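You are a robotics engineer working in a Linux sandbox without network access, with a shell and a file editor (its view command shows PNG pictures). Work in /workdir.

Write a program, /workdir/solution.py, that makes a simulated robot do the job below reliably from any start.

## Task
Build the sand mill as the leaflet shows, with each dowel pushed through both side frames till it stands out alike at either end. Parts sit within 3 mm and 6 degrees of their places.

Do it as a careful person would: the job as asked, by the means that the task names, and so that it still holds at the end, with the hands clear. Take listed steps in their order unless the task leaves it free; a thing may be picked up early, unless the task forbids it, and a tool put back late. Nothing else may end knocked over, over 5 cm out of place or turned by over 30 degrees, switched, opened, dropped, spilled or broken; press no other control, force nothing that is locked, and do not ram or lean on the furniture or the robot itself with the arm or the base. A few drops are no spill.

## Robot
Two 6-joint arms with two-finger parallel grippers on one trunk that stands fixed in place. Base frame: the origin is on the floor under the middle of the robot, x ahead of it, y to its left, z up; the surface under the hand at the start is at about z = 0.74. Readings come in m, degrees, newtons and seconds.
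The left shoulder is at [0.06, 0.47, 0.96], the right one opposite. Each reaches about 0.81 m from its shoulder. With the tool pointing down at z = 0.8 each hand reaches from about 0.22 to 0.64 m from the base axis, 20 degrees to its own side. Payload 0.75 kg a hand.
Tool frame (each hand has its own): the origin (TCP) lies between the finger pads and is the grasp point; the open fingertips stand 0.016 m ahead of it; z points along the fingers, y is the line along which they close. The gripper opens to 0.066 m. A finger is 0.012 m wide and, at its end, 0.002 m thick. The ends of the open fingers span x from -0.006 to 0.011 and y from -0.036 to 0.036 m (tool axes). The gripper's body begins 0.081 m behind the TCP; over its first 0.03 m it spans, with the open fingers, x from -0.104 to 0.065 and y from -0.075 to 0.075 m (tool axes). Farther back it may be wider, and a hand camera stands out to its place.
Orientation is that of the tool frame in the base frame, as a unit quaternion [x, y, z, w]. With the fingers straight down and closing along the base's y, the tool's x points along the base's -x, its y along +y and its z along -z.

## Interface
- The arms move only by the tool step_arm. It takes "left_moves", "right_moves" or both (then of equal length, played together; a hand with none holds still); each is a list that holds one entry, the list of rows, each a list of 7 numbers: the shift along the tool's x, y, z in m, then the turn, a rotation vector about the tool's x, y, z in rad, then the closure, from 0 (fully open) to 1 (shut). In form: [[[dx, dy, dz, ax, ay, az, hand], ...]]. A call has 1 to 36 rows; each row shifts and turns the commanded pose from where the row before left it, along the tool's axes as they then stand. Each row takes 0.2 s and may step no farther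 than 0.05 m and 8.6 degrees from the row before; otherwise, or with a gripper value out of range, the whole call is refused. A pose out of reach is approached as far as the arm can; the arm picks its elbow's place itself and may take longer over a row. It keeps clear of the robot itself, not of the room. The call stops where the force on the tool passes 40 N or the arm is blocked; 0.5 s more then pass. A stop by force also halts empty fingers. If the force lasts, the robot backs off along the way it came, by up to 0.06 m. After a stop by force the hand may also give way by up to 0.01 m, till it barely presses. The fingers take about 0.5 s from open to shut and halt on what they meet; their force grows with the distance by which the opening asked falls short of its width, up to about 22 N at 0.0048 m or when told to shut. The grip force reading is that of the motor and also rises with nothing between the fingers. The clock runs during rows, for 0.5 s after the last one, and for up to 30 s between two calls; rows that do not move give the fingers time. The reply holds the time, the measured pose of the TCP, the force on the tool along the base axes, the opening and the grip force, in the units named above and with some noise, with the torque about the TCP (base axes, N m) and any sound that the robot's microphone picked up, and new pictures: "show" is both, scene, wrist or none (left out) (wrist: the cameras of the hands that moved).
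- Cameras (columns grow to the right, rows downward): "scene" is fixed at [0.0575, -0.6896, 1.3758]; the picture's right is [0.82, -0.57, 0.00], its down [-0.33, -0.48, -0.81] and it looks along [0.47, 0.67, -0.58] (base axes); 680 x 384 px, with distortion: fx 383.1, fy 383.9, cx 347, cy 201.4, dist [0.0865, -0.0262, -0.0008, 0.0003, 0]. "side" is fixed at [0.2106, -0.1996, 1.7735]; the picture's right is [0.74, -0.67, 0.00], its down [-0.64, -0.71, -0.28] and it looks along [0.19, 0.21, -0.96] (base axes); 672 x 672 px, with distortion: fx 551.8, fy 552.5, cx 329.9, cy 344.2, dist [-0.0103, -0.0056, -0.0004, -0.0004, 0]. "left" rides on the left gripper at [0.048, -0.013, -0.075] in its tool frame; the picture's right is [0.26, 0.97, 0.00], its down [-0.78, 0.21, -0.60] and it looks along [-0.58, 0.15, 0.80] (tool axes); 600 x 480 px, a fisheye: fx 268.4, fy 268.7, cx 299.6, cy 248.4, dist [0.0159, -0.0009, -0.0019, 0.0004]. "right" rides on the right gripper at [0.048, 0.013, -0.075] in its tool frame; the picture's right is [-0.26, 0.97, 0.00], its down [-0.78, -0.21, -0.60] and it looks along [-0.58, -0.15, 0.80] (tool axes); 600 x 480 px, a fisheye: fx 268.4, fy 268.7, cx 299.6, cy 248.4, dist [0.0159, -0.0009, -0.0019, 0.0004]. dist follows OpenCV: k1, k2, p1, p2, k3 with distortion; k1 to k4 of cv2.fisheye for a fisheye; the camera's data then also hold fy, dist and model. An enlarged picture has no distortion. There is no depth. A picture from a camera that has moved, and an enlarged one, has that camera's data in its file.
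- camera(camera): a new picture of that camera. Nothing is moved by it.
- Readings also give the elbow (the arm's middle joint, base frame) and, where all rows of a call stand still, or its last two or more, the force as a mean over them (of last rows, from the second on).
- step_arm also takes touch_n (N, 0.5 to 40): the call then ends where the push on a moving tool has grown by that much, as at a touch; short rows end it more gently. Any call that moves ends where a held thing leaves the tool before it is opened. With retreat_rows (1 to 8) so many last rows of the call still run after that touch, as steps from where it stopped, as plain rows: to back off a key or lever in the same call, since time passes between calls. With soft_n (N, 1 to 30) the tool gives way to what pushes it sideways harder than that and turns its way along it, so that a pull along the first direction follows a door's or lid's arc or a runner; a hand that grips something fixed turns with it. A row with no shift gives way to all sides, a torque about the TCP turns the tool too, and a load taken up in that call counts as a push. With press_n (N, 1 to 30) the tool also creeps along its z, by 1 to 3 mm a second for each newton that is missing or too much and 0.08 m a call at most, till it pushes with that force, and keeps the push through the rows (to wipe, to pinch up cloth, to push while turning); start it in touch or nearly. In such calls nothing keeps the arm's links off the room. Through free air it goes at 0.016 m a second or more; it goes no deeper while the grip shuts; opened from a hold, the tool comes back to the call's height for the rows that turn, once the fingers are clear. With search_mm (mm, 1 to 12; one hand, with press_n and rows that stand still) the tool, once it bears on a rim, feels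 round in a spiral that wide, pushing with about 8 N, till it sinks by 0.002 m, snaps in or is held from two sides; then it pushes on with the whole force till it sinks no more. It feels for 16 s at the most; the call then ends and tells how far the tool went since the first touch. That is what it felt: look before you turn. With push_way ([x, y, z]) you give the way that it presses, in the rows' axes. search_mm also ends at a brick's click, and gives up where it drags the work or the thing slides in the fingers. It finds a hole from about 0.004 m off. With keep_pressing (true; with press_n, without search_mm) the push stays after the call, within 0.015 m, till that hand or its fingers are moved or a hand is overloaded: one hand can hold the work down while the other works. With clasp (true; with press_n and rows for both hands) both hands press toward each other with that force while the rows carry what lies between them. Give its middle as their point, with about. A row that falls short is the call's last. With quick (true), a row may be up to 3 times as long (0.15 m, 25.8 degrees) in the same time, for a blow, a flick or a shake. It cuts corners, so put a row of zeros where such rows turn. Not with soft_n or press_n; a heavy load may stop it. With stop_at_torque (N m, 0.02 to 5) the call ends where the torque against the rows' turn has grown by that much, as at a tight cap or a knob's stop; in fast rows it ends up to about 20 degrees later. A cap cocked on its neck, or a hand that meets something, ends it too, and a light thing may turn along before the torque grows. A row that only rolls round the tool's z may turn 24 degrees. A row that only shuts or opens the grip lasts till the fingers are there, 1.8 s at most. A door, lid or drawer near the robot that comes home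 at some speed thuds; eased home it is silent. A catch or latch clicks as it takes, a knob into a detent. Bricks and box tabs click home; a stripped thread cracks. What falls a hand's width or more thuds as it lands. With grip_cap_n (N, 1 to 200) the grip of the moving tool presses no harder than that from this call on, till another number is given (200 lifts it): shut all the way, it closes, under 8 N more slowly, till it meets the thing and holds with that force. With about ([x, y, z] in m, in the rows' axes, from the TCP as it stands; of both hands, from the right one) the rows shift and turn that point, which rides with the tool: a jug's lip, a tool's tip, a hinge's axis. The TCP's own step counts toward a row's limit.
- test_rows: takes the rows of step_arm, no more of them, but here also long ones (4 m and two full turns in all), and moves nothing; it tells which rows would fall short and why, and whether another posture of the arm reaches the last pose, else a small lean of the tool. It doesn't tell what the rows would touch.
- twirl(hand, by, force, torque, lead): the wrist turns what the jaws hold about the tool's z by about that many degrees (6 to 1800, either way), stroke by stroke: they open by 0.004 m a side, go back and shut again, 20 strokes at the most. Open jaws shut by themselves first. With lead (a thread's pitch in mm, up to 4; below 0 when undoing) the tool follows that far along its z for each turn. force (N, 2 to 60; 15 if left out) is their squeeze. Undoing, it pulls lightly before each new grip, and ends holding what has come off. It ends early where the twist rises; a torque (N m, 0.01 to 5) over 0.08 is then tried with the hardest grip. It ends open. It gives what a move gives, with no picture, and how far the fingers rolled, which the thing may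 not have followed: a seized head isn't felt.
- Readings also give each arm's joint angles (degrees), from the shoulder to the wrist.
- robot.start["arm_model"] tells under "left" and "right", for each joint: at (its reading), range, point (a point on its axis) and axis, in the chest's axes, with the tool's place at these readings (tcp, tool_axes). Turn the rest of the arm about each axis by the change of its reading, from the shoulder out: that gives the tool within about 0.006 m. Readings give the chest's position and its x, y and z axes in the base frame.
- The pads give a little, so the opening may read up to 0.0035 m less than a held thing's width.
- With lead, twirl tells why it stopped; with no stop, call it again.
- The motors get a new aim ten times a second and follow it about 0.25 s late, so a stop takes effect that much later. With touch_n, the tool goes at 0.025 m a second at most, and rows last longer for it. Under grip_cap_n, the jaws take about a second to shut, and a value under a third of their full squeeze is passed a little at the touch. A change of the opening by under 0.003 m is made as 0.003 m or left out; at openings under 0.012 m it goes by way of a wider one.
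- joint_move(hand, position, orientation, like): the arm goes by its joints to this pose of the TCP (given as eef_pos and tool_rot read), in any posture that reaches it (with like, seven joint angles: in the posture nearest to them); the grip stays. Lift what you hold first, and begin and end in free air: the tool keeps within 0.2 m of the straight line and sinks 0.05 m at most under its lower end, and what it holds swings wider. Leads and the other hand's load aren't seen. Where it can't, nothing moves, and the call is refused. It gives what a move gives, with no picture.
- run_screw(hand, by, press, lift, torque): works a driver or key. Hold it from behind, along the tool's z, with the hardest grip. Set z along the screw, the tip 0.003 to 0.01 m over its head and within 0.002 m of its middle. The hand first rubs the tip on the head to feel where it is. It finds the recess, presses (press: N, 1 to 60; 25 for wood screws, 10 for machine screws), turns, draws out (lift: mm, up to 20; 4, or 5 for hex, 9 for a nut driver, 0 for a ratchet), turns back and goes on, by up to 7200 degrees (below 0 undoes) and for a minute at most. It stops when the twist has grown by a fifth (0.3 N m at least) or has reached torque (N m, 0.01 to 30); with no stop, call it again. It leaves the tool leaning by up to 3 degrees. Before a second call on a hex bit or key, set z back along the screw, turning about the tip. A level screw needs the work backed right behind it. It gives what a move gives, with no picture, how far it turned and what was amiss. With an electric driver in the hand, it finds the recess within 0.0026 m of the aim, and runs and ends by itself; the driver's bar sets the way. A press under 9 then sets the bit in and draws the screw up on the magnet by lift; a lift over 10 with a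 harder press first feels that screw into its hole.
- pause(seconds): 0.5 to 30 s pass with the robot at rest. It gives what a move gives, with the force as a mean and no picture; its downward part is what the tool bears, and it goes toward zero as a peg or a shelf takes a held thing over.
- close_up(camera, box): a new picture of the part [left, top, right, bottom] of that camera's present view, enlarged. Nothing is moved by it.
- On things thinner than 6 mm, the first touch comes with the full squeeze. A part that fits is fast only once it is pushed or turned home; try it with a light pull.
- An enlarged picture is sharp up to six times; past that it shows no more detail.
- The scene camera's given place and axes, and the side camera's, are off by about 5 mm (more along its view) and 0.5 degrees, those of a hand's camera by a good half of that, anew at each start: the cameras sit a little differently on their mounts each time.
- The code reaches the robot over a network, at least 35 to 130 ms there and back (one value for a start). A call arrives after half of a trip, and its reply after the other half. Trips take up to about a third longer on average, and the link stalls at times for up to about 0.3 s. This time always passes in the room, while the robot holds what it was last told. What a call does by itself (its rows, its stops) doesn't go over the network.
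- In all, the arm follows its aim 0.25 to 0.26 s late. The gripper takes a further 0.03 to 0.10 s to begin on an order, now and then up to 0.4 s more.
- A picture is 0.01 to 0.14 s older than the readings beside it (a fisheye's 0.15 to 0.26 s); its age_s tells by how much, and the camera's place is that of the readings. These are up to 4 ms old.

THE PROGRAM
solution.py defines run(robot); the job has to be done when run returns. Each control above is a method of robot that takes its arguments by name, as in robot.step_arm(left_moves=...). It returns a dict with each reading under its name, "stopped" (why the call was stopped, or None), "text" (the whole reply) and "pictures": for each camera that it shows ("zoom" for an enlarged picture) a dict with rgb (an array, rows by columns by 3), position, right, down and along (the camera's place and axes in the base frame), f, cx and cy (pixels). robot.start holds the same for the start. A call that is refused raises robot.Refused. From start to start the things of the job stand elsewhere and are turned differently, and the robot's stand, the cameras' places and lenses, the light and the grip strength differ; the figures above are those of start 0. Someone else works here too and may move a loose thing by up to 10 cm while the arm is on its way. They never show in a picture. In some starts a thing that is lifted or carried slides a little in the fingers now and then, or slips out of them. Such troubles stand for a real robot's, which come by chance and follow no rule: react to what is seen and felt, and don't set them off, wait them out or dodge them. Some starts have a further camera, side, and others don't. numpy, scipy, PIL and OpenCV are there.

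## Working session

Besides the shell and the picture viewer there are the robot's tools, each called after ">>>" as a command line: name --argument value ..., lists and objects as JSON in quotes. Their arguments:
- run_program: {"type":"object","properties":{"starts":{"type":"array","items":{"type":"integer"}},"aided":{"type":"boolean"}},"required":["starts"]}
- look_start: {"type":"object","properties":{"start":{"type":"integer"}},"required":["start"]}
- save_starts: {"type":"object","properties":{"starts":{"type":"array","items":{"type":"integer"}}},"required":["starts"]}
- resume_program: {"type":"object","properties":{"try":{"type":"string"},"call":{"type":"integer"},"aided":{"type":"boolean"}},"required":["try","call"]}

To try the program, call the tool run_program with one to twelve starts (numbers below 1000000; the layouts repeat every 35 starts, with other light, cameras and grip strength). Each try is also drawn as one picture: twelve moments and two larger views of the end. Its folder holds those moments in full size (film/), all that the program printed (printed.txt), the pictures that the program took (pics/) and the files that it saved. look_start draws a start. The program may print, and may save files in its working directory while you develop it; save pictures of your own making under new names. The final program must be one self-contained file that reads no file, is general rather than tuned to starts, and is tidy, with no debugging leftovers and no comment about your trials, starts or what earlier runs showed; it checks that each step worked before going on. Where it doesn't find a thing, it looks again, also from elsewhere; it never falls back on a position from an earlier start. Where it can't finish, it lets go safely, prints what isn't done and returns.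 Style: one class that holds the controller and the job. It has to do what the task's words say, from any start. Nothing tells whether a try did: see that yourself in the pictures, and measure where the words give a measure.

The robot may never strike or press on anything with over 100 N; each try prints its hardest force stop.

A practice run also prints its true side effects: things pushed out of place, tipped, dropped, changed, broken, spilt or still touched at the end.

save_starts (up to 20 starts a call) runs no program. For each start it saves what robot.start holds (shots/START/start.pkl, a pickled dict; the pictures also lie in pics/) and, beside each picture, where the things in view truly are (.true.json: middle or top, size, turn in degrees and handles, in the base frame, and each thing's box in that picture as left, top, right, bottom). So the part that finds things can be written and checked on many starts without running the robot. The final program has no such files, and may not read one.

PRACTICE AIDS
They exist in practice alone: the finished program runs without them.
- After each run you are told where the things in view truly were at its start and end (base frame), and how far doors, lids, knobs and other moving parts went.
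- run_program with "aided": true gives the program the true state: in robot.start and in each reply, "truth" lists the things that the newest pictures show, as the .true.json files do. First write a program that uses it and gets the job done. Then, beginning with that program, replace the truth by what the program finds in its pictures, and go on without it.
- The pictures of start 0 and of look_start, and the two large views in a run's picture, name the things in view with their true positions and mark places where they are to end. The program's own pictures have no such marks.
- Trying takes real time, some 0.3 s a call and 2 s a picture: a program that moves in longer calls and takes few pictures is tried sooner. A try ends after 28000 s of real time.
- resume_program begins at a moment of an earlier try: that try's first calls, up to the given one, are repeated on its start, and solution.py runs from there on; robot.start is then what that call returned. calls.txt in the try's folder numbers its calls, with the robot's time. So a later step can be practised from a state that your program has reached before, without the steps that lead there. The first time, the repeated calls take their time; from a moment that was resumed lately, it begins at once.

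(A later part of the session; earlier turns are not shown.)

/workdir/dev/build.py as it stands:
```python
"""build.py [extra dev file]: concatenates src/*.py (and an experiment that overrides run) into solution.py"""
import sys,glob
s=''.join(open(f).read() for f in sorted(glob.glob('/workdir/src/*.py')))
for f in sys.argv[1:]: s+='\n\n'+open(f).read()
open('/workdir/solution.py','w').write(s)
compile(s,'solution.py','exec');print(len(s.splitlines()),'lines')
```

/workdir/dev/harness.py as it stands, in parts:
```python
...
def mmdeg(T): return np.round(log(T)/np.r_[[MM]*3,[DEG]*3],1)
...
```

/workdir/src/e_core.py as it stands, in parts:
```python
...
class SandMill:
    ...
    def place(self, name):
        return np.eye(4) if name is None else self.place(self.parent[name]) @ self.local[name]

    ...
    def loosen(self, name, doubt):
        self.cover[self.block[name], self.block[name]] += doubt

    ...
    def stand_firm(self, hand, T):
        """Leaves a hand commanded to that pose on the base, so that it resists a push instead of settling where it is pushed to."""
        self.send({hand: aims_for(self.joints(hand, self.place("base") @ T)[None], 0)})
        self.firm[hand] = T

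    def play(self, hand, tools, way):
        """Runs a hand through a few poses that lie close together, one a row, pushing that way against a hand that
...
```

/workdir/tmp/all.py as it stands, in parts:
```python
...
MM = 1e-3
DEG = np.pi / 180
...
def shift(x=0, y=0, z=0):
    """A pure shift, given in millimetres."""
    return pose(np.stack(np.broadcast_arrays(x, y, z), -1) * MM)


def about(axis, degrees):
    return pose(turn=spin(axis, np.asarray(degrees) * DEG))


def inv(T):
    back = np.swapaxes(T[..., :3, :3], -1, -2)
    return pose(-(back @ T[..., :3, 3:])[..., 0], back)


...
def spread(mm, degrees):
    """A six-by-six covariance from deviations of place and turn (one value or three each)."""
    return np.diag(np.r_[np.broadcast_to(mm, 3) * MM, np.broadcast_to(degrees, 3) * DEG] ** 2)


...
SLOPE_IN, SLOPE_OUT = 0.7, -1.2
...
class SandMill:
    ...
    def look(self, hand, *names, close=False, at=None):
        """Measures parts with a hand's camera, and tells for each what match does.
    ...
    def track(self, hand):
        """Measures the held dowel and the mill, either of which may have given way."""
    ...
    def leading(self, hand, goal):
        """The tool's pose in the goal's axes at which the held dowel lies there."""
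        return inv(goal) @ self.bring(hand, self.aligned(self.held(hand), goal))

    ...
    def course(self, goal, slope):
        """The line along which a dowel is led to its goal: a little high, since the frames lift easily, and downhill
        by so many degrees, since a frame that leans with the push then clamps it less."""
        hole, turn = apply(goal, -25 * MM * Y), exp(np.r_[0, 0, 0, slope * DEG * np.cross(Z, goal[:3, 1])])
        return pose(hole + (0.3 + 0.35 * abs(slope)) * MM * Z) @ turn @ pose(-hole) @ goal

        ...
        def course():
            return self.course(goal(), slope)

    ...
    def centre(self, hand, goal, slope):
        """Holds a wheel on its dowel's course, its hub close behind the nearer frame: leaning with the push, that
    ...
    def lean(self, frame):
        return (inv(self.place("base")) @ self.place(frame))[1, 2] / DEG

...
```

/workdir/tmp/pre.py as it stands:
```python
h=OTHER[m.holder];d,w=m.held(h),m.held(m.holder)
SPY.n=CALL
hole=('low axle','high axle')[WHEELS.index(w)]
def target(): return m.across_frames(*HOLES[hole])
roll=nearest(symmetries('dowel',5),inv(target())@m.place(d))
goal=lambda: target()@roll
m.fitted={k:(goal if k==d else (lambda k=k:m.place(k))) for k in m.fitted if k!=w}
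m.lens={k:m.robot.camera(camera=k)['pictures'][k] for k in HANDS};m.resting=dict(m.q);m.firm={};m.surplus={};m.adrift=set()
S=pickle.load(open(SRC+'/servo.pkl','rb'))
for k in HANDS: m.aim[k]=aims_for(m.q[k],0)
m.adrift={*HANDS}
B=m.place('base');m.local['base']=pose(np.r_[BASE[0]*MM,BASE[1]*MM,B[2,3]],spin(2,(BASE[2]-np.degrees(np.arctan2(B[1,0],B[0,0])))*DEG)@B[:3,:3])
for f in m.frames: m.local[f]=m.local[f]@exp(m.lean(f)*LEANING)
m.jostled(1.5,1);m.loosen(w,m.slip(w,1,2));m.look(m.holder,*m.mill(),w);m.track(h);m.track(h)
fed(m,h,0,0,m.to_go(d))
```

View /workdir/tmp/a.png

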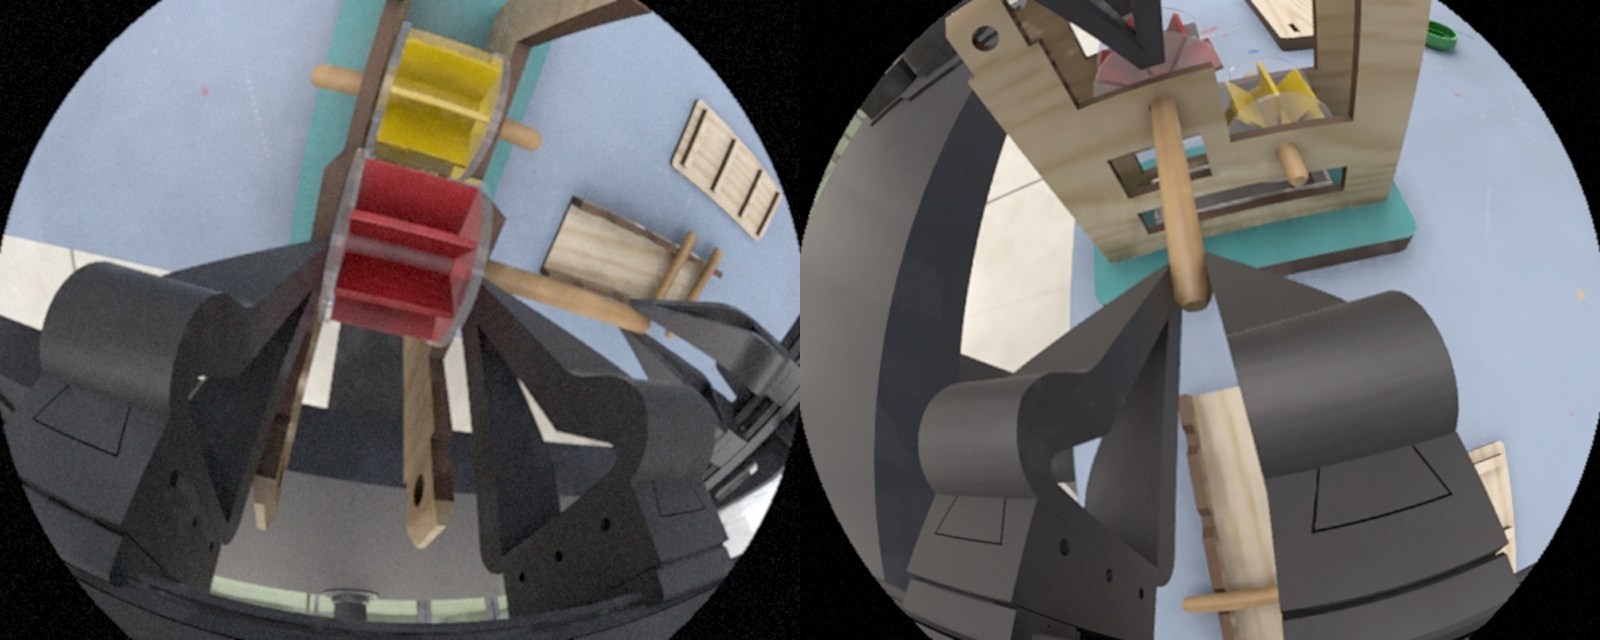

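```bash
cd /workdir && grep -h "grip [0-9]" runs/058_start83/log.txt | cut -c1-130 | tail -4; for r in 058_start87 058_start88 054_start77 054_start75; do grep -h "grip [0-9]" runs/$r/log.txt | awk '{print $NF}' | sort -n | tail -1; done; grep -n "def slip" -A14 src/*.py | cut -c1-170; cat > tmp/exp.py <<'E'
CALL,SRC,BASE=620,'/workdir/runs/058_start83',(377.2,96,1.2)
exec(open('/workdir/tmp/pre.py').read())
o=m.holder
def rep(tag,ref):
    m.track(h);m.loosen(w,spread(1,(2,8,2)));m.look(o,w);m.look(h,w)
    G=goal();wy=G[:3,1];s=np.cross(wy,Z);s*=np.sign(s[0]);A=np.array([s,wy,Z]);D=m.place(d);W=m.place(w);ax=W[:3,1]*np.sign(W[:3,1]@wy)
    f=lambda v:'['+' '.join('%.1f'%x for x in v)+']'
    if not ref: ref.update(W=W,H=m.place(o),P=m.place(h))
    rot=lambda a,b:Rotation.from_matrix(a[:3,:3]@b[:3,:3].T).as_rotvec()@wy/DEG
    print(tag,'d',f(A@(D-G)[:3,3]/MM),f((A@D[:3,1])[::2]/DEG),'w',f(A@(W-G)[:3,3]/MM),f((A@ax)[::2]/DEG),'rot w %.1f p %.1f'%(rot(W,ref['W']),rot(m.place(h),ref['P'])),'H',f(A@(m.place(o)-ref['H'])[:3,3]/MM),'l',f([m.lean(n) for n in m.frames[::-1]]),'b',f(mmdeg(m.place('base'))[[0,1,5]]),'open %.1f %.1f'%(m.opening[h],m.opening[o]))
def part(a0,a1,y0,y1,lead,n=4):
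    G=m.course(goal(),SLOPE_IN);along=(inv(G)@m.place(h)@inv(lead))[1,3]/MM
    m.surplus={h:np.array([1.,0,.7]),o:np.zeros(3)}
    m.play(h,G@shift(y=along+np.linspace(y0,y1,n))@about(1,np.linspace(a0,a1,n+1)[1:])@lead,G[:3,1])
m.stand_firm(o,m.centre(o,goal,SLOPE_IN));lead=m.leading(h,goal());ref={};rep('start',ref)
for k in range(8):
    a=0
    for b in(12,-12,0):
        part(a,b,2,3,lead,4 if abs(b-a)<13 else 7);a=b;rep(f'{k} {b:3d}',ref)
E
python3 dev/build.py dev/x_jam.py
```

```text
[1006 1471s]    -> right tcp [375.54 -43.11 855.17] open 8.8 F [0.3, 0.4, -1.3] grip 24.0
[1063 1567s]    -> right tcp [375.15 -43.22 854.08] open 8.8 F [0.3, 0.6, -0.1] grip 24.1
[1114 1655s]    -> right tcp [374.48 -43.39 854.16] open 8.8 F [0.6, -0.7, 0.2] grip 24.2
[1167 1746s]    -> right tcp [374.92 -43.89 856.75] open 8.8 F [0.0, 0.6, -0.3] grip 24.2
33.3
23.6
29.8
33.8
src/f_sight.py:26:    def slip(self, name, mm, degrees):
src/f_sight.py-27-        """The spread of a held part's motion between the pads, in its own axes."""
src/f_sight.py-28-        change = adjoint(inv(self.local[name]) @ shift(3.5, 0, 11))
src/f_sight.py-29-        return change @ spread(mm * np.array([1, 0.2, 1]), degrees * np.array([0.5, 1, 0.5])) @ change.T
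src/f_sight.py-30-
src/f_sight.py-31-    def jolt(self, name):
src/f_sight.py-32-        """The spread of a part's pose after a slip or a knock."""
src/f_sight.py-33-        if self.parent[name] in HANDS:
src/f_sight.py-34-            return self.slip(name, 7, 10)
src/f_sight.py-35-        if name in self.frames and name in self.fitted:
src/f_sight.py-36-            return 9 * np.outer(LEANING, LEANING)
src/f_sight.py-37-        if self.parent[name] is not None:
src/f_sight.py-38-            return spread(2, 2)
src/f_sight.py-39-        roll = np.r_[np.cross(Y, self.place(name)[2, :3]) * 0.028, Y] * 15 * DEG * (self.kind[name] in WHEELS)
src/f_sight.py-40-        return self.upright(self.place(name), (6, 6, 0.3), (0.2, 0.2, 5)) + np.outer(roll, roll)
2861 lines
```

>>> resume_program --try "058_start83" --call 620

```text
start 83: the program ran to its end; ended at 983 s after 140 calls; force stops 0; side effects: sand mill red wheel is still touched; sand mill dowel is still touched; picture: runs/060_start83/film.png
truly, at the start (base frame, m): mill base middle [0.55, 0.104, 0.749], turned -64.0 degrees; catch tray middle [0.356, 0.36, 0.753], turned -54.0 degrees; side frame middle [0.541, 0.398, 0.836], turned -90.0 degrees; side frame middle [0.487, 0.398, 0.836], turned -90.0 degrees; paddle wheel middle [0.349, -0.323, 0.768], turned 47.0 degrees; paddle wheel middle [0.476, -0.216, 0.772], turned -90.0 degrees; dowel middle [0.358, -0.048, 0.755], turned -87.0 degrees; dowel middle [0.361, -0.092, 0.755], turned -87.0 degrees; dowel middle [0.364, -0.136, 0.755], turned -87.0 degrees; dowel middle [0.366, -0.18, 0.755], turned -87.0 degrees; top deck middle [0.658, -0.143, 0.755], turned -118.0 degrees; sand hopper middle [0.304, 0.482, 0.762], turned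 166.0 degrees; sand sieve middle [0.66, 0.311, 0.75], turned 2.0 degrees; dowel rest middle [0.362, -0.114, 0.748], turned -87.0 degrees; frame rack middle [0.514, 0.398, 0.749], turned -90.0 degrees; wheel cradle middle [0.476, -0.167, 0.745], turned -90.0 degrees
truly, at the end (base frame, m): mill base middle [0.384, 0.093, 0.749], turned 3.0 degrees; catch tray middle [0.384, 0.092, 0.759], turned -177.0 degrees; side frame middle [0.387, 0.07, 0.838], turned 3.0 degrees; side frame middle [0.383, 0.118, 0.836], turned 3.0 degrees; paddle wheel middle [0.409, 0.095, 0.812], turned 6.0 degrees; paddle wheel middle [0.362, 0.093, 0.857], turned -176.0 degrees; dowel middle [0.409, 0.095, 0.812], turned -176.0 degrees; dowel middle [0.364, 0.025, 0.854], turned -177.0 degrees; dowel middle [0.364, -0.137, 0.755], turned -87.0 degrees; dowel middle [0.366, -0.181, 0.755], turned -87.0 degrees; top deck middle [0.658, -0.143, 0.755], turned -118.0 degrees; sand hopper middle [0.304, 0.482, 0.762], turned 166.0 degrees; sand sieve middle [0.66, 0.311, 0.75], turned 2.0 degrees; dowel rest middle [0.362, -0.114, 0.748], turned -87.0 degrees; wheel cradle middle [0.476, -0.167, 0.745], turned -90.0 degrees; deck rest middle [0.658, -0.143, 0.746], turned -118.0 degrees
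 rot w -0.3 p 11.2 H [3.3 1.9 1.0] l [2.0 0.1] b [378.7 94.5 1.7] open 8.8 39.3
2 -12 d [0.7 -69.7 0.4] [-0.5 -0.4] w [2.4 0.4 2.2] [-0.0 -0.8] rot w -0.5 p -12.4 H [3.6 2.1 1.0] l [2.2 0.3] b [379.2 94.4 1.9] open 8.8 39.3
2   0 d [0.6 -69.7 0.4] [0.0 -0.5] w [1.8 0.4 2.0] [0.3 -0.9] rot w -0.3 p -0.5 H [3.4 1.7 0.9] l [2.1 0.3] b [379.4 94.2 2.2] open 8.8 39.3
3  12 d [0.7 -68.8 0.6] [-0.3 -0.8] w [2.3 0.4 3.2] [0.3 -0.8] rot w -0.4 p 11.6 H [3.5 1.2 1.5] l [1.8 0.2] b [379.4 94.1 2.3] open 8.8 39.3
3 -12 d [0.9 -69.0 0.3] [-0.6 -0.8] w [2.6 0.5 3.7] [0.0 -0.8] rot w -0.2 p -12.1 H [4.3 1.4 2.4] l [2.2 0.2] b [379.6 94.0 2.2] open 8.8 39.3
3   0 d [0.6 -68.9 0.6] [-0.1 -0.8] w [2.7 0.5 3.8] [-0.1 -0.9] rot w 0.0 p -0.4 H [4.6 1.4 2.6] l [2.1 0.2] b [379.7 94.0 2.3] open 8.8 39.3
4  12 d [0.5 -68.8 0.6] [-0.3 -0.6] w [3.1 0.5 3.6] [-0.0 -1.0] rot w -0.3 p 11.4 H [5.1 1.7 2.5] l [2.3 0.4] b [379.7 93.9 2.4] open 8.8 39.3
4 -12 d [0.4 -68.3 0.5] [-0.1 -1.1] w [3.0 0.4 4.3] [-0.1 -1.1] rot w -0.1 p -11.7 H [5.8 1.2 3.0] l [2.3 0.2] b [380.6 93.8 2.5] open 8.8 39.3
4   0 d [0.3 -68.4 0.4] [0.3 -0.7] w [2.5 0.5 4.1] [0.2 -1.0] rot w -0.0 p -0.4 H [5.7 1.0 2.9] l [2.3 0.3] b [381.0 93.7 2.9] open 8.8 39.3
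5  12 d [0.2 -68.3 0.9] [-0.2 -0.8] w [2.6 0.5 3.7] [0.2 -1.2] rot w -0.2 p 11.9 H [6.0 1.2 2.6] l [2.3 0.3] b [381.2 93.7 2.9] open 8.8 39.3
5 -12 d [0.9 -68.1 0.3] [-0.7 0.0] w [2.5 0.4 3.5] [0.1 -1.2] rot w -0.1 p -11.9 H [6.1 1.4 2.6] l [2.3 0.4] b [381.2 93.9 3.0] open 8.8 39.3
5   0 d [1.6 -68.7 1.1] [-0.6 -1.5] w [2.6 -0.1 4.0] [0.3 -1.1] rot w -0.1 p 0.1 H [5.5 1.0 2.7] l [2.3 0.4] b [380.7 93.9 3.0] open 8.8 39.3
6  12 d [1.0 -68.0 0.8] [-0.6 -1.1] w [2.8 0.1 4.0] [0.5 -1.2] rot w -0.1 p 11.7 H [5.6 0.8 2.6] l [2.3 0.4] b [380.7 93.6 2.9] open 8.8 39.3
6 -12 d [0.9 -68.3 0.1] [-0.8 0.4] w [2.4 0.1 3.4] [0.2 -1.3] rot w -0.0 p -11.8 H [5.6 0.8 2.4] l [1.8 0.3] b [380.9 93.8 2.8] open 8.8 39.3
6   0 d [0.8 -67.7 0.6] [-0.4 -0.3] w [2.3 0.3 3.8] [0.3 -1.3] rot w -0.0 p -0.3 H [5.2 0.6 2.3] l [1.7 0.3] b [380.9 93.7 2.9] open 8.8 39.3
7  12 d [0.5 -67.7 0.5] [-0.3 -0.6] w [2.7 0.3 4.3] [0.5 -1.3] rot w -0.2 p 11.9 H [5.5 0.5 2.4] l [1.7 0.4] b [381.1 93.7 3.0] open 8.8 39.3
7 -12 d [0.8 -68.1 0.6] [-0.3 -0.2] w [2.7 0.4 4.0] [-0.1 -1.5] rot w -0.1 p -12.0 H [5.9 0.5 2.4] l [1.8 0.3] b [381.2 93.5 3.1] open 8.8 39.3
7   0 d [1.0 -67.6 0.3] [-0.3 -0.3] w [2.9 0.5 4.3] [0.0 -1.4] rot w -0.0 p -0.3 H [6.2 0.4 2.3] l [1.8 0.4] b [381.4 93.4 3.2] open 8.8 39.3
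```

```bash
cd /workdir && wc -l src/*.py
```

```text
    94 src/a_head.py
   222 src/b_shapes.py
   280 src/c_vision.py
   147 src/c_vision2.py
   186 src/d_arm.py
   100 src/d_holds.py
   267 src/e_core.py
   123 src/f_sight.py
   188 src/f_sight2.py
   173 src/g_plan.py
   226 src/h_handle.py
   100 src/h_site.py
   579 src/i_job.py
   156 src/k_run.py
  2841 total
```

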